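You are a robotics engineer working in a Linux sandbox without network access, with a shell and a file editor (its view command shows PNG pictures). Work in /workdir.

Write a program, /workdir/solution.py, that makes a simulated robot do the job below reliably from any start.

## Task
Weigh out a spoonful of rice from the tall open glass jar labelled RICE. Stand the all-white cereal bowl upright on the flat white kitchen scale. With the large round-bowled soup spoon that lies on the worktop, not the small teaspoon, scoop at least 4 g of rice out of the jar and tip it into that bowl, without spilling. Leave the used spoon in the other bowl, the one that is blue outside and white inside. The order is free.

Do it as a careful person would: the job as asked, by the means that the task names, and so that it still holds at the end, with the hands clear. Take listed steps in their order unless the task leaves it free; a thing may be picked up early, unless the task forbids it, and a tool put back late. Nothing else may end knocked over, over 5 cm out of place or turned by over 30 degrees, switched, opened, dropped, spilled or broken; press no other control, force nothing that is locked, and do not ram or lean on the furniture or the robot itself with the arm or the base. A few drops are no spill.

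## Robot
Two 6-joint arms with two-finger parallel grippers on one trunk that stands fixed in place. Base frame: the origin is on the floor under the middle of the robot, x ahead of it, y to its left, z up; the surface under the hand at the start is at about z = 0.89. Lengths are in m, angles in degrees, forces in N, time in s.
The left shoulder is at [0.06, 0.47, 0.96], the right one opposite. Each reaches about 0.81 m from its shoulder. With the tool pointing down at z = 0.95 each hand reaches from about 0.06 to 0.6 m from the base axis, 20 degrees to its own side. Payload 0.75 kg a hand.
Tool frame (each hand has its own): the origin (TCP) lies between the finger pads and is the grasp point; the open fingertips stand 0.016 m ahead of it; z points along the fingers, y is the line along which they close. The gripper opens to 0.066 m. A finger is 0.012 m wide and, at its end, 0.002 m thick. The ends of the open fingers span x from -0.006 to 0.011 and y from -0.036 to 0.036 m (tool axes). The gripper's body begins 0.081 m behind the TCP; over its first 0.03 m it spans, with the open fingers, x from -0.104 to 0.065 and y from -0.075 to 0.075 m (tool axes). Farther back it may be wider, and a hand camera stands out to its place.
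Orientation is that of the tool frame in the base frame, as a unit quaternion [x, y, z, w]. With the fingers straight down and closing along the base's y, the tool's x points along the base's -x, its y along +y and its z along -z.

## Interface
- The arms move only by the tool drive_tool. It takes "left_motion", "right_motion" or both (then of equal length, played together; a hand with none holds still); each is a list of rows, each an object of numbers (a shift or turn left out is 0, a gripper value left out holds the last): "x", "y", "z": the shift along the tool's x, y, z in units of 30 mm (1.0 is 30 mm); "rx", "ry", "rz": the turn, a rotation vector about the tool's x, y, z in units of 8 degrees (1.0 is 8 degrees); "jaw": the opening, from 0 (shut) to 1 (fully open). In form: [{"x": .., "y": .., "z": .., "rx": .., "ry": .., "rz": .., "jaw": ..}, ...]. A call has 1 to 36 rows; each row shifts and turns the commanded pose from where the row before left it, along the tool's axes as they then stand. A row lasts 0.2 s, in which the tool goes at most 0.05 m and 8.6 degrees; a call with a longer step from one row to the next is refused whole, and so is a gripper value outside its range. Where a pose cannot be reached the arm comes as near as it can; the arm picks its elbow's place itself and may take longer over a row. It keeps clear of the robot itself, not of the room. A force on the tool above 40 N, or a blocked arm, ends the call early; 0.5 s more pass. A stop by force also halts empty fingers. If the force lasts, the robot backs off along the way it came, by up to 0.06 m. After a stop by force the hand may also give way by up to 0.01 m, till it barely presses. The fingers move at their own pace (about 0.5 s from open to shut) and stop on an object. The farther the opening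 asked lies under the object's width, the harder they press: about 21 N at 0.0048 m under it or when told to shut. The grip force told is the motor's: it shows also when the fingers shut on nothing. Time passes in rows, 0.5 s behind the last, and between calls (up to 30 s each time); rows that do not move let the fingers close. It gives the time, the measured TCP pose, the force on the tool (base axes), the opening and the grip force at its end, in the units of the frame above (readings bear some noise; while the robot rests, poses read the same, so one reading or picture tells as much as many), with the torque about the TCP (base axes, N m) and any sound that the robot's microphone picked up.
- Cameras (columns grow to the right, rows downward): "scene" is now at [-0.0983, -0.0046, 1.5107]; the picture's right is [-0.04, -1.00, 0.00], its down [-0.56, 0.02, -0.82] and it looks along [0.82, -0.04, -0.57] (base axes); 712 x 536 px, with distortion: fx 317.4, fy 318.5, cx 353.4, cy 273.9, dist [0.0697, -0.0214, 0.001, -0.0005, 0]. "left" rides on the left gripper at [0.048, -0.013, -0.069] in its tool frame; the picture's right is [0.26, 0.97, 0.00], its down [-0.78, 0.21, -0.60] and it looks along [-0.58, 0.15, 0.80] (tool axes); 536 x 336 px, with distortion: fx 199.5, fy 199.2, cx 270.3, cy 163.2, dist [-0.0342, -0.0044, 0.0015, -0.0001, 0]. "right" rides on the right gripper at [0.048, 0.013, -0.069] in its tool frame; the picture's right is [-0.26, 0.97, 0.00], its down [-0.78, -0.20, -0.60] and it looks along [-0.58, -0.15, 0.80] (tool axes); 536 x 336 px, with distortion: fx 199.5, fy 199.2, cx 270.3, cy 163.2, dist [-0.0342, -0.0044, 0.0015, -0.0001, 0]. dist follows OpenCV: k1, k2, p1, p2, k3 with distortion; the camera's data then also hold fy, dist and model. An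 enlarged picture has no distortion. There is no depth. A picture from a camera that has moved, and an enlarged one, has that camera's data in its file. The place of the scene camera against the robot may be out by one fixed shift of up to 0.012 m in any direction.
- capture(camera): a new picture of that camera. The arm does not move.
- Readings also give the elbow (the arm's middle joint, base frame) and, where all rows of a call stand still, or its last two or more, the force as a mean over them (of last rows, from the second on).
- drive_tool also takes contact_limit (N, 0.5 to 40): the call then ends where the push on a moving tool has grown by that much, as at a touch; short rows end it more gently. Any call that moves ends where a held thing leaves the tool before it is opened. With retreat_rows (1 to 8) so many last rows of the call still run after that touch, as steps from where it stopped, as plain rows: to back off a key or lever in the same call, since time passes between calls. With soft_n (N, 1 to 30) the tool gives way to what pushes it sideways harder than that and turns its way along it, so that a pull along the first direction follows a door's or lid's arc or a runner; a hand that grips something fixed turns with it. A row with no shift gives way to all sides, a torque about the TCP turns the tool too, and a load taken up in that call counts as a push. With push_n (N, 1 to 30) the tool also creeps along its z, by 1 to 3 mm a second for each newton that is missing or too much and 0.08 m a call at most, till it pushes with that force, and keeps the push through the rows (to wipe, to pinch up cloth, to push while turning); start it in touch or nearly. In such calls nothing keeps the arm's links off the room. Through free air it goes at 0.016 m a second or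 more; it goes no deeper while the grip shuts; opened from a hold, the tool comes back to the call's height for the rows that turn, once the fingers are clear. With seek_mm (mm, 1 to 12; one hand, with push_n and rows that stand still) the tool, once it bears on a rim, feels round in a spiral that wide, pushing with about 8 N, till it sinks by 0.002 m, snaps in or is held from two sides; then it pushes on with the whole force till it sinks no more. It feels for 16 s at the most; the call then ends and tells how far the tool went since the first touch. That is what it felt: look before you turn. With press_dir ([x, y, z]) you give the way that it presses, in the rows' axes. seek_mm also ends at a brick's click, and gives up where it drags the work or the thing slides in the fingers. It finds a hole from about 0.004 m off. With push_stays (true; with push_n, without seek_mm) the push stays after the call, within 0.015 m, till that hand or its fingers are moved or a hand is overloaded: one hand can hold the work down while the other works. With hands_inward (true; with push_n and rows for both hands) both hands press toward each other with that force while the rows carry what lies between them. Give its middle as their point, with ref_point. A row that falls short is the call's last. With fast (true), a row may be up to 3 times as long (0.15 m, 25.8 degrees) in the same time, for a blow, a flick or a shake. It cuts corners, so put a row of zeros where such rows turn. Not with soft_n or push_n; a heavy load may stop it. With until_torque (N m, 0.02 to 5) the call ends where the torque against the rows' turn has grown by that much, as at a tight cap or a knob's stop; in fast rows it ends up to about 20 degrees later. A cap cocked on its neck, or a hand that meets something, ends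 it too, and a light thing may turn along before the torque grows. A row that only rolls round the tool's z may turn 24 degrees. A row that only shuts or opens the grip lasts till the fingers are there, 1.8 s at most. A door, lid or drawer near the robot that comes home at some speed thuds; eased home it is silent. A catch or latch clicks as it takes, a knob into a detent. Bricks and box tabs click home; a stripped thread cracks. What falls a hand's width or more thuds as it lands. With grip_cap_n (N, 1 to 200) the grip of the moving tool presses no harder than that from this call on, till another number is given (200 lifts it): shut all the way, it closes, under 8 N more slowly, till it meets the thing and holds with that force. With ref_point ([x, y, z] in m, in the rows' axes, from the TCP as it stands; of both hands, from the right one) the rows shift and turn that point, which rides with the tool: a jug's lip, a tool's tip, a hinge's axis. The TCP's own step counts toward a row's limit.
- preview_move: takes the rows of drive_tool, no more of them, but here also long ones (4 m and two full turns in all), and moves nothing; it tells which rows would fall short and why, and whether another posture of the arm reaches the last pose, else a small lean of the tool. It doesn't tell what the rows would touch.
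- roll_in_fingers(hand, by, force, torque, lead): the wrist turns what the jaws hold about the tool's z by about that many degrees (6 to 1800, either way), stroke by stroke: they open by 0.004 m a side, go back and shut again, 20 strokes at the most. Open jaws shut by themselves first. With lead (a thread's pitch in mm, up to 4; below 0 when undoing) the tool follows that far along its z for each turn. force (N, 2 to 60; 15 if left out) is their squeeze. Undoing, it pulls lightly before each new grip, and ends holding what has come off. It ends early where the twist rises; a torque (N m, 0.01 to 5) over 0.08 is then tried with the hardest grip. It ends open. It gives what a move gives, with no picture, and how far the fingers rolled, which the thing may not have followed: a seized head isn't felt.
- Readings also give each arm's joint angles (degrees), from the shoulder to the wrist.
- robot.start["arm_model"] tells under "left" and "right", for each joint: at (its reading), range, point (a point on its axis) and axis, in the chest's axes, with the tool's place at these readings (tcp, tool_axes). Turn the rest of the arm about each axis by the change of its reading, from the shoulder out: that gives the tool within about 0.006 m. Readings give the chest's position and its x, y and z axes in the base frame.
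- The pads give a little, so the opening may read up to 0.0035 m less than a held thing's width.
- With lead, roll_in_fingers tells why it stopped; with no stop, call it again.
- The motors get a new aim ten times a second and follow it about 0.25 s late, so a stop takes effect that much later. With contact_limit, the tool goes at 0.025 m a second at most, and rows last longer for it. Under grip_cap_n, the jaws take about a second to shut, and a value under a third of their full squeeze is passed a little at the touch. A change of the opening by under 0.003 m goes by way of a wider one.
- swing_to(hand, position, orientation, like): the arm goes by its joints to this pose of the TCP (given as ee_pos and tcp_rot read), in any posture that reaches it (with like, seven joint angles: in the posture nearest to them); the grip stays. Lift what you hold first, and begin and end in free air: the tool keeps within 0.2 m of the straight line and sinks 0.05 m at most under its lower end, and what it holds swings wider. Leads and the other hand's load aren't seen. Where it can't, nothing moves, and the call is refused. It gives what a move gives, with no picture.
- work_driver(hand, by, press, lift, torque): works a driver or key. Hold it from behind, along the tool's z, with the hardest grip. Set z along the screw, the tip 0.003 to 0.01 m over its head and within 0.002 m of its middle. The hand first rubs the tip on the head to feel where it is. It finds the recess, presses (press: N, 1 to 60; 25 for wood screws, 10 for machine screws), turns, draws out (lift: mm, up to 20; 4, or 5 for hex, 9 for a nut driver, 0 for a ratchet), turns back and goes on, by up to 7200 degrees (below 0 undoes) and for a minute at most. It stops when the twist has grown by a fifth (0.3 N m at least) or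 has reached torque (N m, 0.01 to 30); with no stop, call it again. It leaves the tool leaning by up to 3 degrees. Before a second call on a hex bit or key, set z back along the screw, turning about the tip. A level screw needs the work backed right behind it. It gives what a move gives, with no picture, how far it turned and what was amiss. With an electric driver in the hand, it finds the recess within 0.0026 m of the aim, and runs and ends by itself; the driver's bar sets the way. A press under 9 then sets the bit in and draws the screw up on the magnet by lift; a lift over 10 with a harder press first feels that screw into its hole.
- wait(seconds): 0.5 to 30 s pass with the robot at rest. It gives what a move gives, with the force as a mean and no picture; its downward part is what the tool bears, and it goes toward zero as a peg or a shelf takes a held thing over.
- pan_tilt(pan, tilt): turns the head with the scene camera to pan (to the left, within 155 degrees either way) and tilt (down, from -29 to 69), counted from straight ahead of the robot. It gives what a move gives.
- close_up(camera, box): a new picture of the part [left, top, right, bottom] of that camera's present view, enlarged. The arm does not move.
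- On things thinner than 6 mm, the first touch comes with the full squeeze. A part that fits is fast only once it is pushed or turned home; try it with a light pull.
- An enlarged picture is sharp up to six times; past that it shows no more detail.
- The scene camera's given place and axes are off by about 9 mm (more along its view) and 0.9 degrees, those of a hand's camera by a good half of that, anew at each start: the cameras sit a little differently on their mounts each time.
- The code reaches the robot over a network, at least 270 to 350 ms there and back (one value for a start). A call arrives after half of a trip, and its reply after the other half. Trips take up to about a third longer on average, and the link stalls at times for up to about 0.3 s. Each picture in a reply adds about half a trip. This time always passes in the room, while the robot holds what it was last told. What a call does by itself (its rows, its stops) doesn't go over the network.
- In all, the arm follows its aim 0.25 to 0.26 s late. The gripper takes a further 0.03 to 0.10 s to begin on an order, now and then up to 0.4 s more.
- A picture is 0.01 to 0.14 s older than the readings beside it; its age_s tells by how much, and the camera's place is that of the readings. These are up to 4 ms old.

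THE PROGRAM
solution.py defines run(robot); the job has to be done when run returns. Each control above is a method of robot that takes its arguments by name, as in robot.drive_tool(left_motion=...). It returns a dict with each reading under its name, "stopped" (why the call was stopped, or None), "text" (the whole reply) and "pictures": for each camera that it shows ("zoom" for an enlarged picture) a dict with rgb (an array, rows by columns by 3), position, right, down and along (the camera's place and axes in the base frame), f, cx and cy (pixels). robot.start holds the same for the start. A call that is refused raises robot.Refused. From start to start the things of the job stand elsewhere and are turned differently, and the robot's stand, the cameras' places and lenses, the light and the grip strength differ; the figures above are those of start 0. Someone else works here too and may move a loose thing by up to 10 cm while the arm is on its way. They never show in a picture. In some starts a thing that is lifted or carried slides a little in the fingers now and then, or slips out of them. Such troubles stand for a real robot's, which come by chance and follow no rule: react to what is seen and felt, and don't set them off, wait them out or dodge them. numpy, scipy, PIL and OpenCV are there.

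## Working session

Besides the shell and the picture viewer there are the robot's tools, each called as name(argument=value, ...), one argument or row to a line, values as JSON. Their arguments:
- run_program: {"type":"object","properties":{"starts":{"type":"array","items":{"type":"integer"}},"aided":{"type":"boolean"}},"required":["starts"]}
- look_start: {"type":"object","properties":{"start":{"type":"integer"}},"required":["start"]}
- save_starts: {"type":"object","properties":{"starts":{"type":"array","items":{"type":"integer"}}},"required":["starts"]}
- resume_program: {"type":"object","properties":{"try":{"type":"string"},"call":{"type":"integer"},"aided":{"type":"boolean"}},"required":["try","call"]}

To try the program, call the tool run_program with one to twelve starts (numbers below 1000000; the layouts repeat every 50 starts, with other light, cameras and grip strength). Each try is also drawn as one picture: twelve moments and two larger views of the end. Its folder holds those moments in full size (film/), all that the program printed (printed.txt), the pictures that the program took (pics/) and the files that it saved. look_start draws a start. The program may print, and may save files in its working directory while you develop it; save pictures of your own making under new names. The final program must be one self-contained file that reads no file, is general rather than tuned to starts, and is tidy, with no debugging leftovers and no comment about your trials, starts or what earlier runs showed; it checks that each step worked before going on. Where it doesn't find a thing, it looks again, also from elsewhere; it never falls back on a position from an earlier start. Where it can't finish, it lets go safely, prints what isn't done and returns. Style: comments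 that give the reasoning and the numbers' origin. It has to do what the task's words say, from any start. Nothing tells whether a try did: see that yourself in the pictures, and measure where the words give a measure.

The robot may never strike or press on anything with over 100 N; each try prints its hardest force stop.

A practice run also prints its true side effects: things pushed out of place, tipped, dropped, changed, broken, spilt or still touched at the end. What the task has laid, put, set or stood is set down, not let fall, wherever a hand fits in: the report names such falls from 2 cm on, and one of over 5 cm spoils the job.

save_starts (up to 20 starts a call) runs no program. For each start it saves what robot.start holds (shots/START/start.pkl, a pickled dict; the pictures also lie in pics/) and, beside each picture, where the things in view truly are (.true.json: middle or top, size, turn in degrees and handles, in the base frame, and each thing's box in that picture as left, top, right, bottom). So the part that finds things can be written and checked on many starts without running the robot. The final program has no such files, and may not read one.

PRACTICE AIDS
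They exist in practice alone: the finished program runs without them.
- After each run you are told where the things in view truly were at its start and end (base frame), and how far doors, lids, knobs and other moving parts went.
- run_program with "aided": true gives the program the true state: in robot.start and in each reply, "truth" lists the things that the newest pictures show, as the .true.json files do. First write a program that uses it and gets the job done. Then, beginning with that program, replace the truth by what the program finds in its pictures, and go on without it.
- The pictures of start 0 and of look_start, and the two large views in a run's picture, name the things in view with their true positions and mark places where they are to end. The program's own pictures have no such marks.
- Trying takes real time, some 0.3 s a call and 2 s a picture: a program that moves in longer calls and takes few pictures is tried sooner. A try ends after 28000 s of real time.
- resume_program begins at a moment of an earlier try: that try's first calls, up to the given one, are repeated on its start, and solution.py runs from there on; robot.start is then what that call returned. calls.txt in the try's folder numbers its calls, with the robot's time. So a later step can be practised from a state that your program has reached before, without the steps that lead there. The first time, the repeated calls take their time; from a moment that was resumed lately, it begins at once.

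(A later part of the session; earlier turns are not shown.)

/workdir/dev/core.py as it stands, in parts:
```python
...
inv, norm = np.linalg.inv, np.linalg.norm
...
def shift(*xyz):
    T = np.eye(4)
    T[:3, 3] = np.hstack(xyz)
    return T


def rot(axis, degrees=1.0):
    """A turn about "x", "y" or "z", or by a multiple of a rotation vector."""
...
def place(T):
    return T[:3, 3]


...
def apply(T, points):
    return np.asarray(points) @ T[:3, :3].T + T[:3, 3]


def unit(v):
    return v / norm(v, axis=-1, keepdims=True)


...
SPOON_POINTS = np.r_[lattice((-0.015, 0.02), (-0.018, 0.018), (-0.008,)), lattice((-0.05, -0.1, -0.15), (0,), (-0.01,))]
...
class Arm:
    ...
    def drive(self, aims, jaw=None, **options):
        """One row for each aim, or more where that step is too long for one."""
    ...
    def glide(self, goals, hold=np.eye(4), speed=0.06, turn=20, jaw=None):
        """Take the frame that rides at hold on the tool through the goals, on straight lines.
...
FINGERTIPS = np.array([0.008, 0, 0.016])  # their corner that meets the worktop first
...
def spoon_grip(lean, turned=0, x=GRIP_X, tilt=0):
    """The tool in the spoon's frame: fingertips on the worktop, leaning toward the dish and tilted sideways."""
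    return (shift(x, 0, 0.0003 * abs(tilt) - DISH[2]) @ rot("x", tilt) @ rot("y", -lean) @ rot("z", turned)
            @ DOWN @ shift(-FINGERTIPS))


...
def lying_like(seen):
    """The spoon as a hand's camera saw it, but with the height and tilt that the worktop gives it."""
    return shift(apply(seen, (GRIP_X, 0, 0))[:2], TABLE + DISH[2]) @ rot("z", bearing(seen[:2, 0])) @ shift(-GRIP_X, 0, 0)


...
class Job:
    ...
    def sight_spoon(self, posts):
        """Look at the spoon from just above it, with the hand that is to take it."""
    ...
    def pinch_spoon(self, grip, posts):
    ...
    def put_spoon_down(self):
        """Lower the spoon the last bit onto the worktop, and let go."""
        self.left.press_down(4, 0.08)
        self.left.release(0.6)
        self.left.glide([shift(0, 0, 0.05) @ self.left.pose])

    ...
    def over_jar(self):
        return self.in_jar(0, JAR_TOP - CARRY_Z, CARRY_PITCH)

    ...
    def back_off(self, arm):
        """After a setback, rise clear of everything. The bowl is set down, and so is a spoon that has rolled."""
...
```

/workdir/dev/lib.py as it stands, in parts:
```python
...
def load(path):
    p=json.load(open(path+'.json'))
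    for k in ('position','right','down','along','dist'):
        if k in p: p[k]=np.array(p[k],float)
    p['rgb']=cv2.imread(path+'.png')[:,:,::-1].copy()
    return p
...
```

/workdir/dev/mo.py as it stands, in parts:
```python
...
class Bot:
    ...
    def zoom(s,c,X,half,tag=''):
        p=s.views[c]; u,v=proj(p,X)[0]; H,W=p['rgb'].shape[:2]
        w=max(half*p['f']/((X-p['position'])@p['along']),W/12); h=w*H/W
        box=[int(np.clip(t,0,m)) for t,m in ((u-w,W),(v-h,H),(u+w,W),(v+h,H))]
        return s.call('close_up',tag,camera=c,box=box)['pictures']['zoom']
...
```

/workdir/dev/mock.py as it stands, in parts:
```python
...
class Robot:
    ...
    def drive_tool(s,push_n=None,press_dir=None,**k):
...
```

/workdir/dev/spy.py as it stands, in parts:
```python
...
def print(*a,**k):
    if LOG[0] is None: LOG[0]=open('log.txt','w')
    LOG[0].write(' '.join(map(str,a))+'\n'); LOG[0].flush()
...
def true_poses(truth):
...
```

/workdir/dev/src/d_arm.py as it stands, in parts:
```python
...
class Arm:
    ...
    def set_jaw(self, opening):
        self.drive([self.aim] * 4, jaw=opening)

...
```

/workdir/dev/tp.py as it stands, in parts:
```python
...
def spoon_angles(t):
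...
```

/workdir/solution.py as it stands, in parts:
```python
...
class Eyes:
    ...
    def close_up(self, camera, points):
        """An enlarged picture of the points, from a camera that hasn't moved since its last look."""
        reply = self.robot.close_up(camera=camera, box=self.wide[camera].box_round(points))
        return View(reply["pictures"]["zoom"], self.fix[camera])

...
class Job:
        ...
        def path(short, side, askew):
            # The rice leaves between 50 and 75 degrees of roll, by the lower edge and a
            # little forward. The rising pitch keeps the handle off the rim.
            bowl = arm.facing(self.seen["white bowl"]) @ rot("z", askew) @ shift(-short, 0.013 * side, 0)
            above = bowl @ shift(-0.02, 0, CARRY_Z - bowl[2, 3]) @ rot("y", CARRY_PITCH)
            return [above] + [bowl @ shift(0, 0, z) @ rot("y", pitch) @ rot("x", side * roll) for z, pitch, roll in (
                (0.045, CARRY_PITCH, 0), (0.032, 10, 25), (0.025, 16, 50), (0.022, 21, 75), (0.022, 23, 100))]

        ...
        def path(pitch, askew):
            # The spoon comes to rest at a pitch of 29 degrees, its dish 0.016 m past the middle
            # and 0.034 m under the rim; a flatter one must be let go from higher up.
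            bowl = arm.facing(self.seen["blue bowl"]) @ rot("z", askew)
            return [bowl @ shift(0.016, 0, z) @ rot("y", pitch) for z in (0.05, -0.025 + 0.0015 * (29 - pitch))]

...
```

View /workdir/out/a.png

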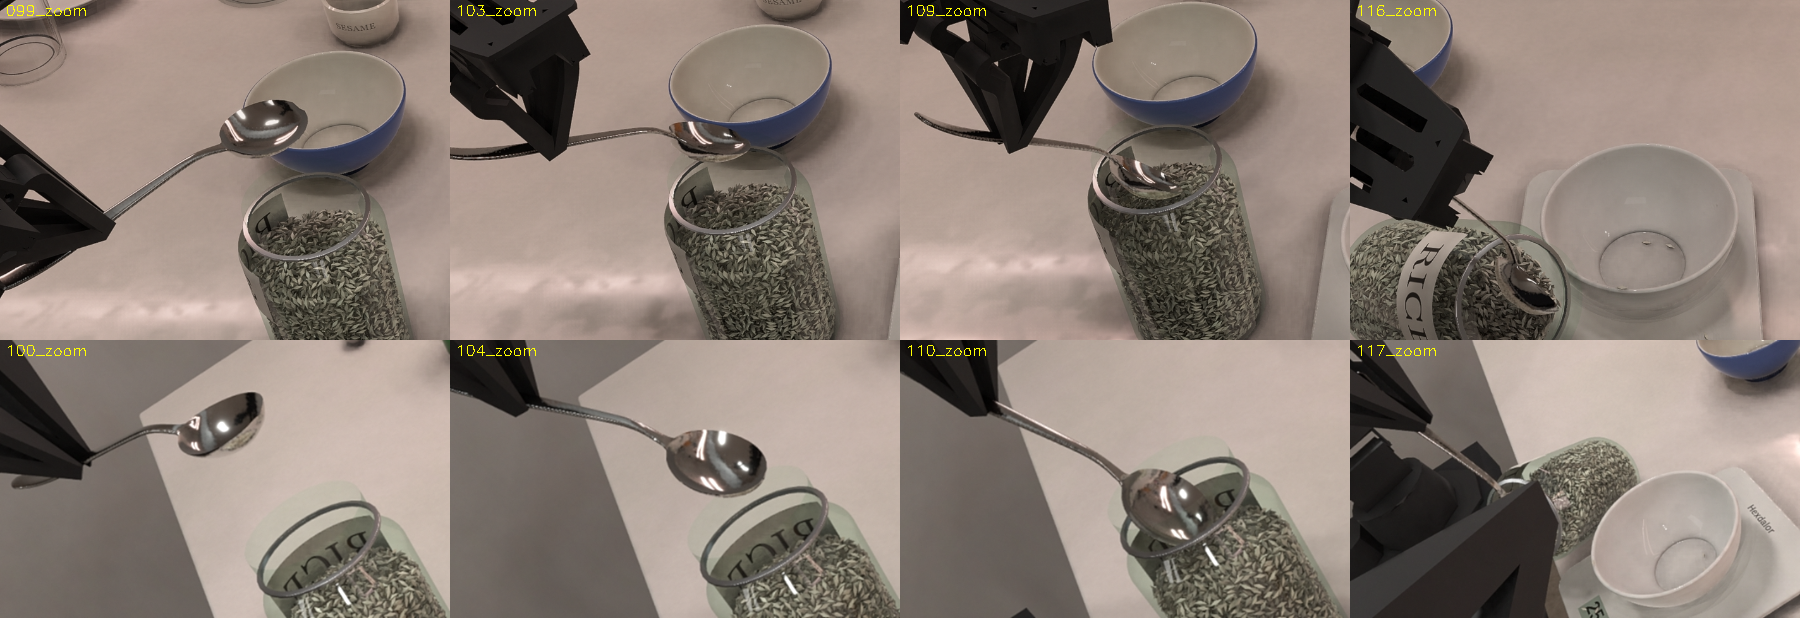

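```bash
cd /workdir; cat > dev/peek.py <<'E'
import sys; sys.path.insert(0,'/workdir/dev')
import numpy as np
from tp import spoon_angles
def run(robot):
    r=robot.wait(seconds=0.5)
    print({k:np.round(r[k],4).tolist() for k in r if k.startswith('left') and 'elbow' not in k})
    c=robot.capture(camera='scene')
    for t in c.get('truth',[]):
        if t['name'] in('soup spoon','rice jar'): print(t, spoon_angles(t) if 'spoon' in t['name'] else '')
    robot.close_up(camera='scene',box=[215,205,375,325])
    robot.close_up(camera='right',box=[160,20,340,133])
    robot.capture(camera='left')
E
cp dev/peek.py solution.py; cat dev/tp.py
```

```text
import numpy as np
def spoon_angles(t):
    c=np.array(t['centre']); h=np.array(t['handles'][0]); d=c-h
    ph=np.degrees(np.arctan2(-d[2],np.hypot(d[0],d[1])))
    ext=t['foot_top_z'][1]-t['foot_top_z'][0]
    P,R=np.meshgrid(np.radians(np.arange(-40,90,.25)),np.radians(np.arange(0,90,.25)))
    ct=np.cos(P)*np.cos(R)
    e=((.177*abs(np.sin(P))+.045*np.sin(R)*np.cos(P)+.018*ct-ext)/.0005)**2+((np.degrees(np.arccos(ct))-t['tilt'])/.3)**2+((np.degrees(P)-ph)/1.0)**2
    i=np.unravel_index(e.argmin(),e.shape); return round(np.degrees(P[i]),1),round(np.degrees(R[i]),1)
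```

resume_program(
  try="030_start1026",
  call=91,
  aided=true,
)

```text
start 1026: the program ran to its end; ended at 189 s after 5 calls; force stops 0; side effects: cutlery tray soup spoon8 is still touched; picture: runs/031_start1026/film.png
truly, at the start (base frame, m): cereal bowl middle [0.472, -0.184, 0.921], turned -12.0 degrees; kitchen scale pan top [0.378, 0.03, 0.908], turned -90.0 degrees; soup spoon middle [0.391, 0.345, 0.899], turned -60.0 degrees; rice jar middle [0.365, 0.197, 0.969], turned -176.0 degrees; cereal bowl middle [0.579, 0.249, 0.921], turned 61.0 degrees; kitchen scale middle [0.36, 0.03, 0.899], turned -90.0 degrees; kitchen scale tare button middle [0.274, -0.025, 0.909], slid to -0.0 (shut 0.0, open 0.002)
truly, at the end (base frame, m): cereal bowl middle [0.369, 0.027, 0.939], turned 9.0 degrees; kitchen scale pan top [0.378, 0.03, 0.908], turned -90.0 degrees; soup spoon middle [0.326, 0.228, 1.084], turned -41.0 degrees; rice jar middle [0.365, 0.197, 0.969], turned -176.0 degrees; cereal bowl middle [0.579, 0.249, 0.921], turned 61.0 degrees; kitchen scale middle [0.36, 0.03, 0.899], turned -90.0 degrees; kitchen scale tare button middle [0.274, -0.025, 0.909], slid to -0.0 (shut 0.0, open 0.002); cotton glove middle [0.735, -0.234, 1.342]; rubber glove middle [0.74, -0.349, 1.285]; palm scrubber middle [0.736, -0.132, 1.36], turned -150.0 degrees; wooden spatula middle [0.745, -0.095, 1.285], turned -38.0 degrees; palm scrubber middle [0.754, -0.163, 1.352], turned -150.0 degrees; rubber glove middle [0.762, -0.336, 1.285]; cotton glove middle [0.767, -0.23, 1.342]; wide turner middle [0.746, -0.044, 1.32], turned -38.0 degrees; cotton glove loop middle [0.744, -0.232, 1.447], turned -91.0 degrees
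truly, parts that move: kitchen scale tare button slides from 0 (shut) to 2 (open) mm: -0 at the start, -0 to -0 on the way, -0 at the end; cutlery drawer slides from 0 (shut) to 420 (open) mm: 0 at the start, 0 to 0 on the way, 0 at the end; cloth drawer slides from 0 (shut) to 420 (open) mm: 0 at the start, 0 to 0 on the way, 0 at the end
{'left_ee_pos': [0.3109, 0.2428, 1.1243], 'left_tcp_rot': [0.369, 0.923, 0.003, -0.105], 'left_ft_force': [-11.7, 9.6, -10.1], 'left_mean force': [-9.81, 9.24, -9.73], 'left_ft_torque': [-0.31, -0.28, -0.02], 'left_finger_gap': 0.0092, 'left_finger_force': 21.2, 'left_joint angles': [40.1, 5.0, 0.0, 72.2, 3.8, 114.3, -2.3]}
{'name': 'soup spoon', 'centre': [0.326, 0.229, 1.084], 'size': [0.177, 0.045, 0.018], 'yaw': -41.0, 'tilt': 54, 'foot_top_z': [1.006, 1.161], 'handles': [[0.315, 0.238, 1.103]]} (np.float64(53.8), np.float64(3.7))
{'name': 'rice jar', 'centre': [0.365, 0.197, 0.969], 'size': [0.09, 0.09, 0.158], 'yaw': -176.0, 'tilt': 0, 'foot_top_z': [0.89, 1.048]}
```

resume_program(
  try="030_start1026",
  call=92,
  aided=true,
)

```text
start 1026: the program ran to its end; ended at 197 s after 5 calls; force stops 0; side effects: cutlery tray soup spoon8 is still touched; picture: runs/032_start1026/film.png
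truly, at the start (base frame, m): cereal bowl middle [0.472, -0.184, 0.921], turned -12.0 degrees; kitchen scale pan top [0.378, 0.03, 0.908], turned -90.0 degrees; soup spoon middle [0.391, 0.345, 0.899], turned -60.0 degrees; rice jar middle [0.365, 0.197, 0.969], turned -176.0 degrees; cereal bowl middle [0.579, 0.249, 0.921], turned 61.0 degrees; kitchen scale middle [0.36, 0.03, 0.899], turned -90.0 degrees; kitchen scale tare button middle [0.274, -0.025, 0.909], slid to -0.0 (shut 0.0, open 0.002)
truly, at the end (base frame, m): cereal bowl middle [0.369, 0.027, 0.939], turned 9.0 degrees; kitchen scale pan top [0.378, 0.03, 0.908], turned -90.0 degrees; soup spoon middle [0.314, 0.244, 1.075], turned -42.0 degrees; rice jar middle [0.365, 0.197, 0.969], turned -176.0 degrees; cereal bowl middle [0.579, 0.249, 0.921], turned 61.0 degrees; kitchen scale middle [0.36, 0.03, 0.899], turned -90.0 degrees; kitchen scale tare button middle [0.274, -0.025, 0.909], slid to -0.0 (shut 0.0, open 0.002); cotton glove middle [0.735, -0.234, 1.342]; rubber glove middle [0.74, -0.349, 1.285]; palm scrubber middle [0.736, -0.132, 1.36], turned -150.0 degrees; wooden spatula middle [0.745, -0.095, 1.285], turned -38.0 degrees; palm scrubber middle [0.754, -0.163, 1.352], turned -150.0 degrees; rubber glove middle [0.762, -0.336, 1.285]; cotton glove middle [0.767, -0.23, 1.342]; wide turner middle [0.746, -0.044, 1.32], turned -38.0 degrees; cotton glove loop middle [0.744, -0.232, 1.447], turned -91.0 degrees
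truly, parts that move: kitchen scale tare button slides from 0 (shut) to 2 (open) mm: -0 at the start, -0 to -0 on the way, -0 at the end
{'left_ee_pos': [0.2869, 0.2685, 1.1041], 'left_tcp_rot': [0.357, 0.9, -0.124, 0.217], 'left_ft_force': [7.1, -6.2, 5.6], 'left_mean force': [6.88, -6.99, 6.34], 'left_ft_torque': [0.34, 0.28, -0.04], 'left_finger_gap': 0.0092, 'left_finger_force': 21.1, 'left_joint angles': [37.1, -28.3, 0.0, 113.3, 7.4, 67.1, -7.4]}
{'name': 'soup spoon', 'centre': [0.314, 0.244, 1.075], 'size': [0.177, 0.045, 0.018], 'yaw': -42.0, 'tilt': 29, 'foot_top_z': [1.023, 1.127], 'handles': [[0.298, 0.258, 1.087]]} (np.float64(28.8), np.float64(4.5))
{'name': 'rice jar', 'centre': [0.365, 0.197, 0.969], 'size': [0.09, 0.09, 0.158], 'yaw': -176.0, 'tilt': 0, 'foot_top_z': [0.89, 1.048]}
```

resume_program(
  try="030_start1026",
  call=93,
  aided=true,
)

```text
start 1026: the program ran to its end; ended at 199 s after 5 calls; force stops 0; side effects: spilled 4 ml or g; cutlery tray soup spoon8 is still touched; something was spilt; picture: runs/033_start1026/film.png
truly, at the start (base frame, m): cereal bowl middle [0.472, -0.184, 0.921], turned -12.0 degrees; kitchen scale pan top [0.378, 0.03, 0.908], turned -90.0 degrees; soup spoon middle [0.391, 0.345, 0.899], turned -60.0 degrees; rice jar middle [0.365, 0.197, 0.969], turned -176.0 degrees; cereal bowl middle [0.579, 0.249, 0.921], turned 61.0 degrees; kitchen scale middle [0.36, 0.03, 0.899], turned -90.0 degrees; kitchen scale tare button middle [0.274, -0.025, 0.909], slid to -0.0 (shut 0.0, open 0.002)
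truly, at the end (base frame, m): cereal bowl middle [0.369, 0.027, 0.939], turned 9.0 degrees; kitchen scale pan top [0.378, 0.03, 0.908], turned -90.0 degrees; soup spoon middle [0.314, 0.246, 1.09], turned -42.0 degrees; rice jar middle [0.365, 0.197, 0.969], turned -176.0 degrees; cereal bowl middle [0.579, 0.249, 0.921], turned 61.0 degrees; kitchen scale middle [0.36, 0.03, 0.899], turned -90.0 degrees; kitchen scale tare button middle [0.274, -0.025, 0.909], slid to -0.0 (shut 0.0, open 0.002); cotton glove middle [0.735, -0.234, 1.342]; rubber glove middle [0.74, -0.349, 1.285]; palm scrubber middle [0.736, -0.132, 1.36], turned -150.0 degrees; wooden spatula middle [0.745, -0.095, 1.285], turned -38.0 degrees; palm scrubber middle [0.754, -0.163, 1.352], turned -150.0 degrees; rubber glove middle [0.762, -0.336, 1.285]; cotton glove middle [0.767, -0.23, 1.342]; wide turner middle [0.746, -0.044, 1.32], turned -38.0 degrees; cotton glove loop middle [0.744, -0.232, 1.447], turned -91.0 degrees
truly, parts that move: kitchen scale tare button slides from 0 (shut) to 2 (open) mm: -0 at the start, -0 to -0 on the way, -0 at the end
{'left_ee_pos': [0.2879, 0.2694, 1.1229], 'left_tcp_rot': [0.356, 0.89, -0.124, 0.255], 'left_ft_force': [3.1, 0.4, -5.6], 'left_mean force': [2.67, -0.07, -5.59], 'left_ft_torque': [0.08, 0.26, -0.06], 'left_finger_gap': 0.0092, 'left_finger_force': 21.1, 'left_joint angles': [37.8, -30.5, 0.0, 112.4, 5.9, 65.7, -6.7]}
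{'name': 'soup spoon', 'centre': [0.314, 0.246, 1.089], 'size': [0.177, 0.045, 0.018], 'yaw': -42.0, 'tilt': 38, 'foot_top_z': [1.027, 1.152], 'handles': [[0.299, 0.259, 1.104]]} (np.float64(37.8), np.float64(4.0))
{'name': 'rice jar', 'centre': [0.365, 0.197, 0.969], 'size': [0.09, 0.09, 0.158], 'yaw': -176.0, 'tilt': 0, 'foot_top_z': [0.89, 1.048]}
```

```bash
cd /workdir/runs; python3 - <<'E'
import cv2,numpy as np,glob
rows=[]
for r in ('031','032','033'):
    fs=sorted(glob.glob(f'{r}_start1026/pics/*zoom.png'))+sorted(glob.glob(f'{r}_start1026/pics/*left.png'))[-1:]
    rows.append(np.hstack([cv2.resize(cv2.imread(f),(560,380)) for f in fs[-3:]]))
cv2.imwrite('/workdir/out/a.png',np.vstack(rows))
E
```

```text
(no output)
```

View /workdir/out/a.png

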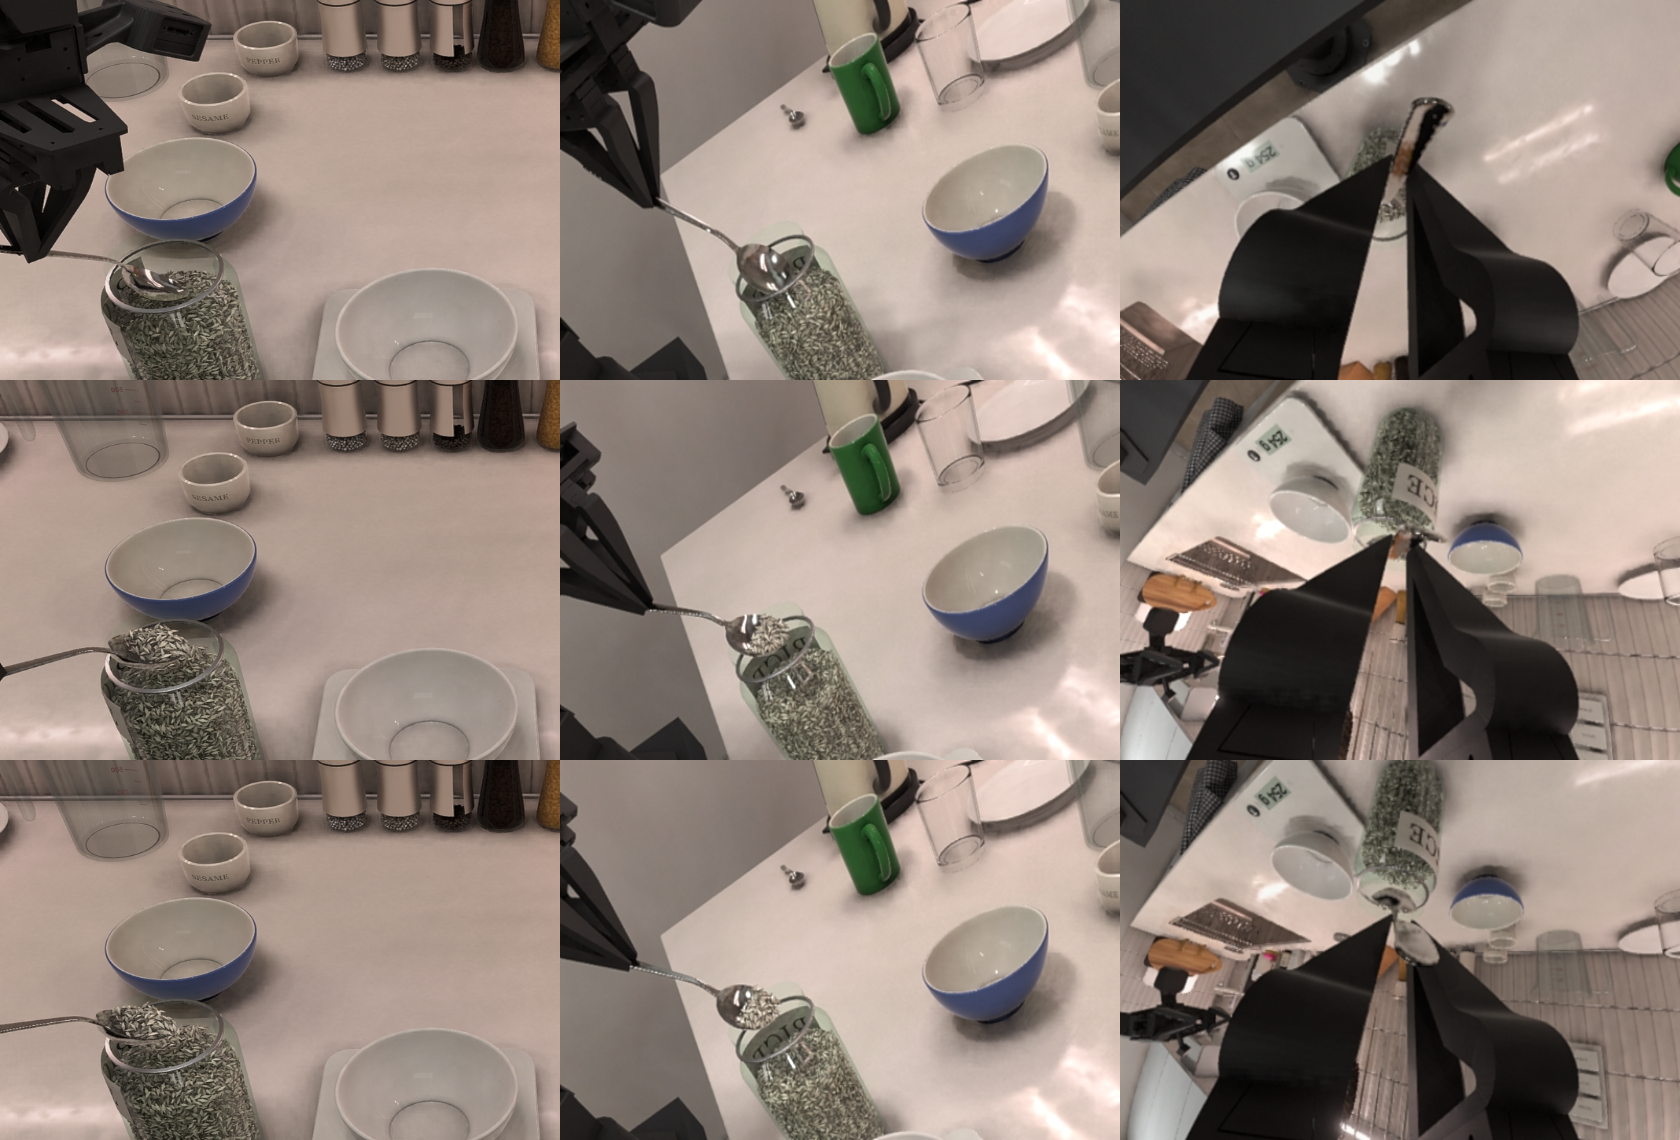

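```bash
cd /workdir/dev; cat ho.py; cat > dr.py <<'E'
import sys,pickle,glob,numpy as np
from core import *
from tp import spoon_angles
for d in sorted(sum([glob.glob(f'/workdir/runs/{g}') for g in sys.argv[1:]],[])):
    try: L=pickle.load(open(d+'/log.pkl','rb'))
    except Exception: continue
    out=[]; F=None; last=None; lastp=None
    for e in L:
        r=e['r']
        if 'left_ee_pos' not in r or r['left_finger_force']<5 or e['name'] not in('drive_tool','swing_to'): continue
        if not any(w in e['who'] for w in('scoop','pour','lay_spoon_in_blue_bowl')): continue
        t=[t for t in r.get('truth') or [] if t['name']=='soup spoon']
        if not t or e['name']=='swing_to': continue
        t=t[0]; T=shift(r['left_ee_pos']); T[:3,:3]=Rotation.from_quat(r['left_tcp_rot']).as_matrix()
        ax=unit(np.array(t['centre'])-t['handles'][0]); p,ro=spoon_angles(t)
        if ro>30: continue
        S=shift(t['centre'])@rot('z',t['yaw'])@rot('y',p); H=inv(T)@S
        ang=np.degrees(np.arctan2(H[2,0],-H[0,0])); F=r['left_finger_force']
        w=[x for x in e['who'] if x in('scoop','pour','lay_spoon_in_blue_bowl')][-1][0]
        if w!=last: out.append(f"{w}[{r['left_finger_gap']*1e3:.1f}]"); last=w
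        out.append('%d'%round(ang))
    if out: print(d[-12:],'F%.0f'%F,' '.join(out)[:150])
E
python3 dr.py '02[5-9]*'
```

```text
import sys,pickle,core
from core import *
from spy import true_poses
from fv import rundir
np.set_printoptions(precision=0,suppress=True,linewidth=200)
L=pickle.load(open(rundir(sys.argv[1])+'/log.pkl','rb')); lo,hi=int(sys.argv[2]),int(sys.argv[3])
for e in L:
    r=e['r']
    if not lo<=e['n']<=hi or 'left_ee_pos' not in r: continue
    T=shift(r['left_ee_pos']); T[:3,:3]=Rotation.from_quat(r['left_tcp_rot']).as_matrix()
    S=true_poses(r.get('truth') or [])['spoon']
    if not S: continue
    H=inv(S[0])@T
    roll=np.degrees(np.arcsin(S[0][2,1])); troll=np.degrees(np.arcsin(T[2,1]))
    print(e['n'],'/'.join(e['who'][2:])[-32:],'gap %.1f'%(1000*r['left_finger_gap']),'sq %.0f'%r['left_finger_force'],'tip',1000*apply(H,FINGERTIPS),'spoon |roll| %.0f pitch %.0f tool roll %.0f'%(abs(roll),-np.degrees(np.arcsin(S[0][2,0])),troll),'z %.0f'%(1000*S[0][2,3]))
025_start106 F33 s[9.0] 49 50 50 49 49 48 49 48 49 49 47 48 49 50 p[8.9] 51 50
026_start104 F34 s[9.0] 48 50 50 52 50 51 p[9.0] 54 55 l[8.9] 60 62
026_start114 F33 s[7.0] 40 42 42 42 41 p[7.0] 42 45 l[6.6] 48 48
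026_start127 F30 s[5.5] 44 46 46 47 48 p[5.6] 48 50 l[5.5] 50 49
026_start139 F33 s[9.2] 45 43 46 46 46 p[9.3] 46 46 l[9.2] 47 47
026_start148 F29 s[8.4] 39 40 39 39 39 39 p[8.3] 39 39 l[8.2] 40 41
027_start105 F33 s[8.0] 47 44 47 46 46 p[8.4] 45 46 l[8.4] 47 45 46 46
027_start117 F25 s[9.3] 36 35 35 35 35 34 34 p[9.4] 34 35 s[9.4] 36 37 37 35 35 p[9.4] 34 36 l[9.4] 36 34 36 35
027_start141 F21 s[9.3] 47 49 50 50 51 p[9.3] 53 50 l[9.3] 48 46 46 49
027_start150 F31 s[8.0] 48 52 50 52 51 52 l[7.9] 53 51 51 51 52 53
027_start177 F33 s[9.0] 45 45 45 46 46 p[9.0] 45 47 l[8.5] 48 48
027_start189 F30 s[7.7] 46 47 44 46
028_start100 F26 s[8.7] 52 57 54 50 49 48 p[8.3] 50 49 s[8.4] 58 59 58 58 58 p[8.4] 63 57 s[8.0] 66 63 66 63 66 64 64 p[8.0] 66 63 l[7.3] 60 62 63
028_start108 F24 s[9.5] 50 50 47 50 49 49 p[9.6] 52 51 l[9.5] 48 51 49 51
028_start112 F28 s[8.4] 48 48 45 48 46 47 p[8.5] 53 52 l[8.4] 56 55
028_start123 F33 s[9.0] 47 46 47 46 47 44 46 p[8.9] 45 45 l[8.7] 44 46 45
028_start134 F33 s[9.0] 44 42 45 44 45 44 44 p[8.9] 43 45 l[8.8] 51 51
028_start139 F33 s[9.1] 46 47 46 45 46 p[9.0] 46 45 l[9.2] 46 47
029_start109 F28 s[8.6] 44 43 43 43 43 p[8.6] 42 42 l[8.3] 43 43 42
029_start111 F30 s[8.3] 49 48 49 47 50 48 49 p[8.3] 50 55 l[8.0] 65 66
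029_start113 F27 s[9.1] 46 43 46 43 45 44 45 p[9.0] 45 45 l[9.2] 45 42
029_start115 F33 s[8.2] 46 47 47 44 45 p[8.3] 44 44 l[8.2] 43 43 43
029_start118 F31 s[8.7] 50 52 51 51 51 p[8.8] 51 51 l[8.0] 50 50
029_start119 F33 s[7.4] 47 49 49 52 49 47 47 p[7.6] 44 45 l[7.5] 48 48 47 46
029_start120 F27 s[9.4] 47 47 48 48 46 45 45 p[9.4] 49 50 l[9.2] 54 56 57 56
029_start122 F33 s[8.9] 44 48 48 47 47 p[9.0] 49 50 l[8.9] 47 46
```

```bash
cd /workdir; cat > solution.py <<'E'
import sys; sys.path.insert(0,'/workdir/dev')
import numpy as np
from core import *
from tp import spoon_angles
def show(r):
    T=shift(r['left_ee_pos']); T[:3,:3]=Rotation.from_quat(r['left_tcp_rot']).as_matrix()
    o=f"t {r['t']:.1f} tcp {np.round(place(T)*1e3)} gap {r['left_finger_gap']*1e3:.1f} sq {r['left_finger_force']:.0f} F {np.round(r['left_ft_force'])}"
    for t in r.get('truth',[]):
        if t['name']=='soup spoon': o+=f" sp {t['centre']} {np.array(spoon_angles(t))}"
        if t['name']=='rice jar': o+=f" jar {t['centre']} {t['tilt']}"
    print(o)
def run(robot):
    r=robot.wait(seconds=0.5)
    T=shift(r['left_ee_pos']); T[:3,:3]=Rotation.from_quat(r['left_tcp_rot']).as_matrix()
    up=T[2,:3]*0.008/0.03
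    for k in range(7):
        show(robot.drive_tool(left_motion=[dict(x=up[0]/2,y=up[1]/2,z=up[2]/2)]*2))
    robot.capture(camera='scene')
    robot.close_up(camera='scene',box=[215,205,375,325])
E
```

```text
(no output)
```

resume_program(
  try="030_start1026",
  call=93,
  aided=true,
)

```text
start 1026: the program ran to its end; ended at 207 s after 10 calls; force stops 0; side effects: spilled 8 ml or g; cutlery tray soup spoon8 is still touched; something was spilt; picture: runs/034_start1026/film.png
truly, at the start (base frame, m): cereal bowl middle [0.472, -0.184, 0.921], turned -12.0 degrees; kitchen scale pan top [0.378, 0.03, 0.908], turned -90.0 degrees; soup spoon middle [0.391, 0.345, 0.899], turned -60.0 degrees; rice jar middle [0.365, 0.197, 0.969], turned -176.0 degrees; cereal bowl middle [0.579, 0.249, 0.921], turned 61.0 degrees; kitchen scale middle [0.36, 0.03, 0.899], turned -90.0 degrees; kitchen scale tare button middle [0.274, -0.025, 0.909], slid to -0.0 (shut 0.0, open 0.002)
truly, at the end (base frame, m): cereal bowl middle [0.369, 0.027, 0.939], turned 9.0 degrees; kitchen scale pan top [0.378, 0.03, 0.908], turned -90.0 degrees; soup spoon middle [0.31, 0.249, 1.151], turned -41.0 degrees; rice jar middle [0.365, 0.197, 0.969], turned -176.0 degrees; cereal bowl middle [0.579, 0.249, 0.921], turned 61.0 degrees; kitchen scale tare button middle [0.274, -0.025, 0.909], slid to -0.0 (shut 0.0, open 0.002); cotton glove middle [0.735, -0.234, 1.342]; kitchen scale middle [0.36, 0.03, 0.899], turned -90.0 degrees; rubber glove middle [0.74, -0.349, 1.285]; palm scrubber middle [0.736, -0.132, 1.36], turned -150.0 degrees; wooden spatula middle [0.745, -0.095, 1.285], turned -38.0 degrees; palm scrubber middle [0.754, -0.163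, 1.352], turned -150.0 degrees; rubber glove middle [0.762, -0.336, 1.285]; cotton glove middle [0.767, -0.23, 1.342]; wide turner middle [0.746, -0.044, 1.32], turned -38.0 degrees; cotton glove loop middle [0.744, -0.232, 1.447], turned -91.0 degrees
truly, parts that move: kitchen scale tare button slides from 0 (shut) to 2 (open) mm: -0 at the start, -0 to -0 on the way, -0 at the end
t 197.2 tcp [ 288.  268. 1132.] gap 9.2 sq 21 F [ 0. -1. -8.] sp [0.313, 0.246, 1.096] [40.   9.5] jar [0.365, 0.197, 0.969] 0
t 198.6 tcp [ 287.  269. 1141.] gap 9.2 sq 21 F [-2. -0. -9.] sp [0.312, 0.247, 1.104] [42.5  5.8] jar [0.365, 0.197, 0.969] 0
t 200.0 tcp [ 286.  270. 1151.] gap 9.2 sq 21 F [-2.  4. -9.] sp [0.311, 0.248, 1.114] [43.  2.] jar [0.365, 0.197, 0.969] 0
t 201.3 tcp [ 285.  270. 1160.] gap 9.2 sq 21 F [ -4.   4. -10.] sp [0.31, 0.249, 1.124] [41.2  8.5] jar [0.365, 0.197, 0.969] 0
t 202.7 tcp [ 285.  271. 1170.] gap 9.2 sq 21 F [ -5.   5. -10.] sp [0.31, 0.249, 1.133] [42.   3.7] jar [0.365, 0.197, 0.969] 0
t 204.1 tcp [ 285.  271. 1178.] gap 9.2 sq 20 F [ -4.   5. -11.] sp [0.31, 0.249, 1.142] [41.2  8.5] jar [0.365, 0.197, 0.969] 0
t 205.4 tcp [ 284.  271. 1187.] gap 9.2 sq 21 F [ -4.   6. -11.] sp [0.31, 0.249, 1.15] [41.5  7.3] jar [0.365, 0.197, 0.969] 0
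```

```bash
cd /workdir; cat > dev/xp.py <<'E'
import sys; sys.path.insert(0,'/workdir/dev')
import numpy as np
from core import *
from tp import spoon_angles
from spy import true_poses
class R:
    def __init__(s,robot): s.r=robot; s.Refused=robot.Refused; s.start=robot.wait(seconds=0.5); s.last=robot.capture(camera='scene')
    def __getattr__(s,n):
        def f(**k):
            r=getattr(s.r,n)(**k)
            if r.get('truth'): s.last=r
            return r
        return f
def state(r,arm,tag=''):
    tr=r.last['truth']; t=[t for t in tr if t['name']=='soup spoon'][0]; p,ro=spoon_angles(t)
    S=shift(t['centre'])@rot('z',t['yaw'])@rot('y',p)@shift(.064,0,.0045); H=inv(arm.pose)@S
    print(tag,'gap %.1f pitch %.0f hold %.0f'%(arm.gap*1e3,p,np.degrees(np.arctan2(H[2,0],-H[0,0]))),'dish',np.round(place(S)*1e3),'tip',np.round(apply(inv(H),FINGERTIPS)*1e3))
    return H
E
cat > solution.py <<'E'
import sys; sys.path.insert(0,'/workdir/dev')
from xp import *
def run(robot):
    r=R(robot); job=Job(r); arm=job.left; arm.load=SPOON_POINTS
    job.seen['jar']=true_poses(r.last['truth'])['jar'][0]
    for k in range(3):
        H=state(r,arm,k); arm.glide([job.over_jar()],H,speed=0.04); state(r,arm)
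        for _ in range(2): arm.drive([arm.aim]*10); state(r,arm,' wait')
    r.capture(camera='scene'); r.close_up(camera='scene',box=[215,165,375,285])
E
```

```text
(no output)
```

resume_program(
  try="030_start1026",
  call=93,
  aided=true,
)

```text
start 1026: the program crashed; ended at 209 s after 7 calls; force stops 0; side effects: cutlery tray soup spoon8 on the floor; spilled 7 ml or g; something was spilt; picture: runs/035_start1026/film.png
truly, at the start (base frame, m): cereal bowl middle [0.472, -0.184, 0.921], turned -12.0 degrees; kitchen scale pan top [0.378, 0.03, 0.908], turned -90.0 degrees; soup spoon middle [0.391, 0.345, 0.899], turned -60.0 degrees; rice jar middle [0.365, 0.197, 0.969], turned -176.0 degrees; cereal bowl middle [0.579, 0.249, 0.921], turned 61.0 degrees; kitchen scale middle [0.36, 0.03, 0.899], turned -90.0 degrees; kitchen scale tare button middle [0.274, -0.025, 0.909], slid to -0.0 (shut 0.0, open 0.002)
truly, at the end (base frame, m): cereal bowl middle [0.369, 0.027, 0.939], turned 9.0 degrees; kitchen scale pan top [0.378, 0.03, 0.908], turned -90.0 degrees; soup spoon middle [0.234, 0.309, 0.009], turned 2.0 degrees; rice jar middle [0.365, 0.197, 0.969], turned -176.0 degrees; cereal bowl middle [0.579, 0.249, 0.921], turned 61.0 degrees; kitchen scale middle [0.36, 0.03, 0.899], turned -90.0 degrees; kitchen scale tare button middle [0.274, -0.025, 0.909], slid to -0.0 (shut 0.0, open 0.002); cotton glove middle [0.735, -0.234, 1.342]; rubber glove middle [0.74, -0.349, 1.285]; palm scrubber middle [0.736, -0.132, 1.36], turned -150.0 degrees; wooden spatula middle [0.745, -0.095, 1.285], turned -38.0 degrees; palm scrubber middle [0.754, -0.163, 1.352], turned -150.0 degrees; rubber glove middle [0.762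, -0.336, 1.285]; cotton glove middle [0.767, -0.23, 1.342]; wide turner middle [0.746, -0.044, 1.32], turned -38.0 degrees; cotton glove loop middle [0.744, -0.232, 1.447], turned -91.0 degrees
truly, parts that move: kitchen scale tare button slides from 0 (shut) to 2 (open) mm: -0 at the start, -0 to -0 on the way, -0 at the end
0 gap 9.2 pitch 38 hold 71 dish [ 354.  210. 1053.] tip [-100.   -1.  -12.]
 gap 3.0 pitch 32 hold 96 dish [ 347.  205. 1059.] tip [-98.   3.   1.]
 wait gap 2.9 pitch 32 hold 96 dish [ 347.  205. 1059.] tip [-98.   3.   0.]
 wait gap 2.9 pitch 32 hold 96 dish [ 347.  205. 1059.] tip [-98.   3.   0.]
1 gap 2.9 pitch 32 hold 96 dish [ 347.  205. 1059.] tip [-98.   3.   0.]
Traceback (most recent call last):
  File "solution.py", line 7, in run
    H=state(r,arm,k); arm.glide([job.over_jar()],H,speed=0.04); state(r,arm)
                      ~~~~~~~~~^^^^^^^^^^^^^^^^^^^^^^^^^^^^^^^
  File "/workdir/dev/core.py", line 596, in glide
    self.drive([shift(place(T) + sag) @ lean @ shift(-place(T)) @ T for T in aims[1:]], jaw)
    ~~~~~~~~~~^^^^^^^^^^^^^^^^^^^^^^^^^^^^^^^^^^^^^^^^^^^^^^^^^^^^^^^^^^^^^^^^^^^^^^^^^^^^^^
  File "/workdir/dev/core.py", line 573, in drive
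    self.check(self.robot.drive_tool(**{self.side + "_motion": rows}, **options))
    ~~~~~~~~~~^^^^^^^^^^^^^^^^^^^^^^^^^^^^^^^^^^^^^^^^^^^^^^^^^^^^^^^^^^^^^^^^^^^
  File "/workdir/dev/core.py", line 519, in check
    raise Setback(f"the {self.side} hand lost its hold")
core.Setback: the left hand lost its hold
```

```bash
cd /workdir; cat > solution.py <<'E'
import sys; sys.path.insert(0,'/workdir/dev')
from xp import *
XS=[-.103,-.073,-.079,-.085,-.091,-.097,-.103,-.109,-.115,-.076,-.082,-.088,-.094,-.100,-.106,-.112]
def pitch(r):
    t=[t for t in r.last['truth'] if t['name']=='soup spoon'][0]; return spoon_angles(t)
def run(robot):
    r=R(robot); job=Job(r); arm=job.left
    tp=true_poses(r.last['truth']); job.seen['jar']=tp['jar'][0]
    posts=job.eyes.posts(); arm.set_jaw(1.0)
    for x in XS:
        try:
            job.seen['spoon']=lying_like(true_poses(r.last['truth'])['spoon'][0]); r0=pitch(r)[1]
            job.sight_spoon(posts)
            job.pinch_spoon(spoon_grip(46,x=x),posts)
            arm.glide([shift(0,0,.02)@arm.pose]); p0,ro=pitch(r); g=arm.gap; arm.load=None; out=[]
            for cap in (21,17,14,11,9,7,5,3):
                arm.drive([arm.aim]*12,jaw=0.0,grip_cap_n=cap); p=pitch(r)[0]; out.append('%d:%d'%(arm.squeeze,p-p0))
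                if p-p0>8: break
            print('x',x,'gap %.1f'%(g*1e3),'pitch %.0f roll %.0f/%.0f'%(p0,r0,ro),' '.join(out),flush=True)
            arm.drive([arm.aim]*3,grip_cap_n=200)
            job.put_spoon_down(); arm.set_jaw(1.0)
        except Setback as s: print(x,s); job.back_off(arm); arm.set_jaw(1.0)
E
```

```text
(no output)
```

resume_program(
  try="030_start1026",
  call=63,
  aided=true,
)

```text
start 1026: the program ran to its end; ended at 1179 s after 442 calls; force stops 0; side effects: none; picture: runs/036_start1026/film.png
truly, at the start (base frame, m): cereal bowl middle [0.472, -0.184, 0.921], turned -12.0 degrees; kitchen scale pan top [0.378, 0.03, 0.908], turned -90.0 degrees; soup spoon middle [0.391, 0.345, 0.899], turned -60.0 degrees; rice jar middle [0.365, 0.197, 0.969], turned -176.0 degrees; cereal bowl middle [0.579, 0.249, 0.921], turned 61.0 degrees; kitchen scale middle [0.36, 0.03, 0.899], turned -90.0 degrees; kitchen scale tare button middle [0.274, -0.025, 0.909], slid to -0.0 (shut 0.0, open 0.002)
truly, at the end (base frame, m): cereal bowl middle [0.369, 0.027, 0.939], turned 9.0 degrees; kitchen scale pan top [0.378, 0.03, 0.908], turned -90.0 degrees; soup spoon middle [0.389, 0.355, 0.899], turned 43.0 degrees; rice jar middle [0.372, 0.177, 0.969], turned -176.0 degrees; cereal bowl middle [0.579, 0.249, 0.921], turned 61.0 degrees; cutlery drawer middle [0.501, 0.428, 0.75], slid to 0.0 (shut 0.0, open 0.42); kitchen scale middle [0.36, 0.03, 0.899], turned -90.0 degrees; kitchen scale tare button middle [0.274, -0.025, 0.909], slid to -0.0 (shut 0.0, open 0.002); cotton glove middle [0.735, -0.234, 1.342]; rubber glove middle [0.74, -0.349, 1.285]; palm scrubber middle [0.736, -0.132, 1.36],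 turned -150.0 degrees; wooden spatula middle [0.745, -0.095, 1.285], turned -38.0 degrees; palm scrubber middle [0.754, -0.163, 1.352], turned -150.0 degrees; rubber glove middle [0.762, -0.336, 1.285]; cotton glove middle [0.767, -0.23, 1.342]; wide turner middle [0.746, -0.044, 1.32], turned -38.0 degrees
truly, parts that move: kitchen scale tare button slides from 0 (shut) to 2 (open) mm: -0 at the start, -0 to -0 on the way, -0 at the end; cutlery drawer slides from 0 (shut) to 420 (open) mm: 0 at the start, 0 to 0 on the way, 0 at the end; cloth drawer slides from 0 (shut) to 420 (open) mm: 0 at the start, 0 to 0 on the way, 0 at the end
x -0.103 gap 8.8 pitch -0 roll 0/9 20:0 20:0 13:25
x -0.073 gap 5.6 pitch -0 roll 17/20 20:0 20:0 12:0 10:32
x -0.079 gap 7.1 pitch -1 roll 17/19 20:0 20:0 13:0 11:0 7:0 8:0 4:33
-0.085 the left hand lost its hold
x -0.091 gap 8.5 pitch -0 roll 13/8 21:0 21:0 13:0 10:27
x -0.097 gap 8.8 pitch -0 roll 17/17 20:0 21:0 13:0 9:16
x -0.103 gap 8.9 pitch -0 roll 17/12 21:0 21:0 12:-1 11:7 7:25
-0.109 the left arm was stopped: stopped in row 4 (left hand): the held thing left the tool; the commanded pose is now the measured one
-0.115 the left hand lost its hold
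x -0.076 gap 7.2 pitch 0 roll 17/4 13:0 18:0 17:0 18:0 17:0 18:0 17:0 18:0
x -0.082 gap 7.4 pitch -0 roll 0/0 20:0 21:0 12:0 10:-1 10:-2 6:28
x -0.088 gap 7.8 pitch -0 roll 0/2 21:0 20:0 13:0 10:10
x -0.094 gap 8.3 pitch -0 roll 0/2 20:0 20:0 12:3 10:26
x -0.1 gap 8.7 pitch -0 roll 0/3 20:0 21:0 13:9
x -0.106 gap 8.7 pitch 0 roll 0/6 21:22
x -0.112 gap 9.9 pitch 9 roll 4/5 21:3 20:3 13:13
```

```bash
cd /workdir/dev; cat > rl.py <<'E'
import sys,pickle,glob,numpy as np
from core import *
from tp import spoon_angles
def roll(T): return np.degrees(np.arcsin(T[2,1]))
for d in sorted(sum([glob.glob(f'/workdir/runs/{g}') for g in sys.argv[1:]],[])):
    out=[]
    try: L={e['n']:e for e in pickle.load(open(d+'/log.pkl','rb'))}
    except Exception: continue
    for f in sorted(glob.glob(d+'/fits/0*.pkl')):
        F=pickle.load(open(f,'rb')); w=F['who']
        if 'spoon' not in F['shape'] or F['true'] is None: continue
        tag='U' if 'sight_spoon' in w else 'L' if 'pinch_spoon' in w else 'J' if 'scoop' in w else 'P' if 'pour' in w else 'S' if 'search' in w and F['spread'][0]<0.05 else None
        if not tag or F['res'][0][0]<0.4: continue
        T=F['res'][0][1]; s=f"{tag}{roll(T):.0f}/{abs(roll(F['true'])):.0f}"
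        if tag=='P': s+='(%.2f)'%F['res'][0][0]
        out.append(s)
    print(d[-12:],' '.join(out)[:170])
E
python3 rl.py '02[7-9]*'
```

```text
027_start105 S-2/0 U-4/0 L-4/0 S-2/0 U2/0 L-2/0 J1/3 J2/6 J-3/3 P5/2(0.42)
027_start117 S-1/0 U-1/0 L-3/0 J-1/4 J1/13 J1/5 P5/2(0.43) J-4/5 J0/3 J-5/4 P0/3(0.49)
027_start141 S-2/0 U-6/0 S-2/0 U-9/0 L-10/0 S-3/0 U-1/0 L2/0 J-3/1 J-0/15 J-0/3 P1/4(0.52)
027_start150 S1/0 U4/0 L2/0 S-0/0 U2/0 L1/0 J-2/1 J-0/2 J2/3
027_start177 S-2/0 U-1/0 L-0/0 S2/4 U2/4 L-0/4 J12/14 J-1/3 J2/5
027_start189 S-1/0 U-3/0 L-3/0 S7/13 U-12/13 L-14/13 J-14/13 J1/5 J-1/0 S-8/17 S17/17 S20/17
028_start100 S-1/0 U2/0 L1/0 S3/4 U4/4 L4/4 J-4/2 J1/12 J1/1 P4/6(0.45) J0/2 J-2/0 J0/1 P1/5(0.49) J-2/3 J-1/11 J0/2 P-2/3(0.45)
028_start108 S-2/0 U-1/0 L-2/0 S2/4 U4/4 S16/17 U19/17 L12/17 J-1/3 J-1/2 J-0/2
028_start112 S-3/0 U2/0 L-6/0 S3/0 U-2/0 L-0/0 J4/7 J1/2 J-0/2
028_start123 S-1/0 U-1/0 L-0/0 J-7/6 J-0/1 J2/2 P-1/4(0.52)
028_start134 S-3/0 U-2/0 S13/17 U13/17 L14/17 J15/15 J-0/1 J1/2 P1/7(0.59) S14/17 U11/17 L14/17
028_start139 S-2/0 U-12/0 L-2/0 J-1/3 J2/5 J2/3 P2/5(0.54)
029_start109 S-3/0 U-15/9 S16/17 U9/17 L9/17 J15/17 J0/3 J3/4 P2/5(0.62)
029_start111 S-2/0 U-4/0 L-1/0 J2/4 J2/6 J1/3
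029_start113 S-2/0 U-0/0 L1/0 J2/4 J-1/0 J1/2 P2/1(0.60)
029_start115 S-3/0 U-2/0 L-3/0 J4/5 J-1/1 J1/2 P1/2(0.49)
029_start118 S-3/0 U2/0 L-0/0 J-1/3 J2/3 J1/1 P4/5(0.56)
029_start119 S-1/0 U-3/0 L2/0 J3/4 J6/7 J-1/1
029_start120 S-1/0 U-2/0 L-2/0 J2/5 J0/1 J0/16 P3/3(0.61)
029_start122 S-2/0 U1/0 L-4/0 J-3/4 J2/3 J-0/0 P2/6(0.46)
```

```bash
cd /workdir/runs; for d in 029_start122 030_start1025 030_start1026 030_start1031 031* 032* 033* 034* 035* 036*; do echo $d $(stat -c %y $d/calls.txt | cut -c12-19); done; cp ../dev/core.py ../solution.py
```

```text
029_start122 00:00:00
030_start1025 00:00:00
030_start1026 00:00:00
030_start1031 00:00:00
031_start1026 00:00:00
032_start1026 00:00:00
033_start1026 00:00:00
034_start1026 00:00:00
035_start1026 00:00:00
036_start1026 00:00:00
```

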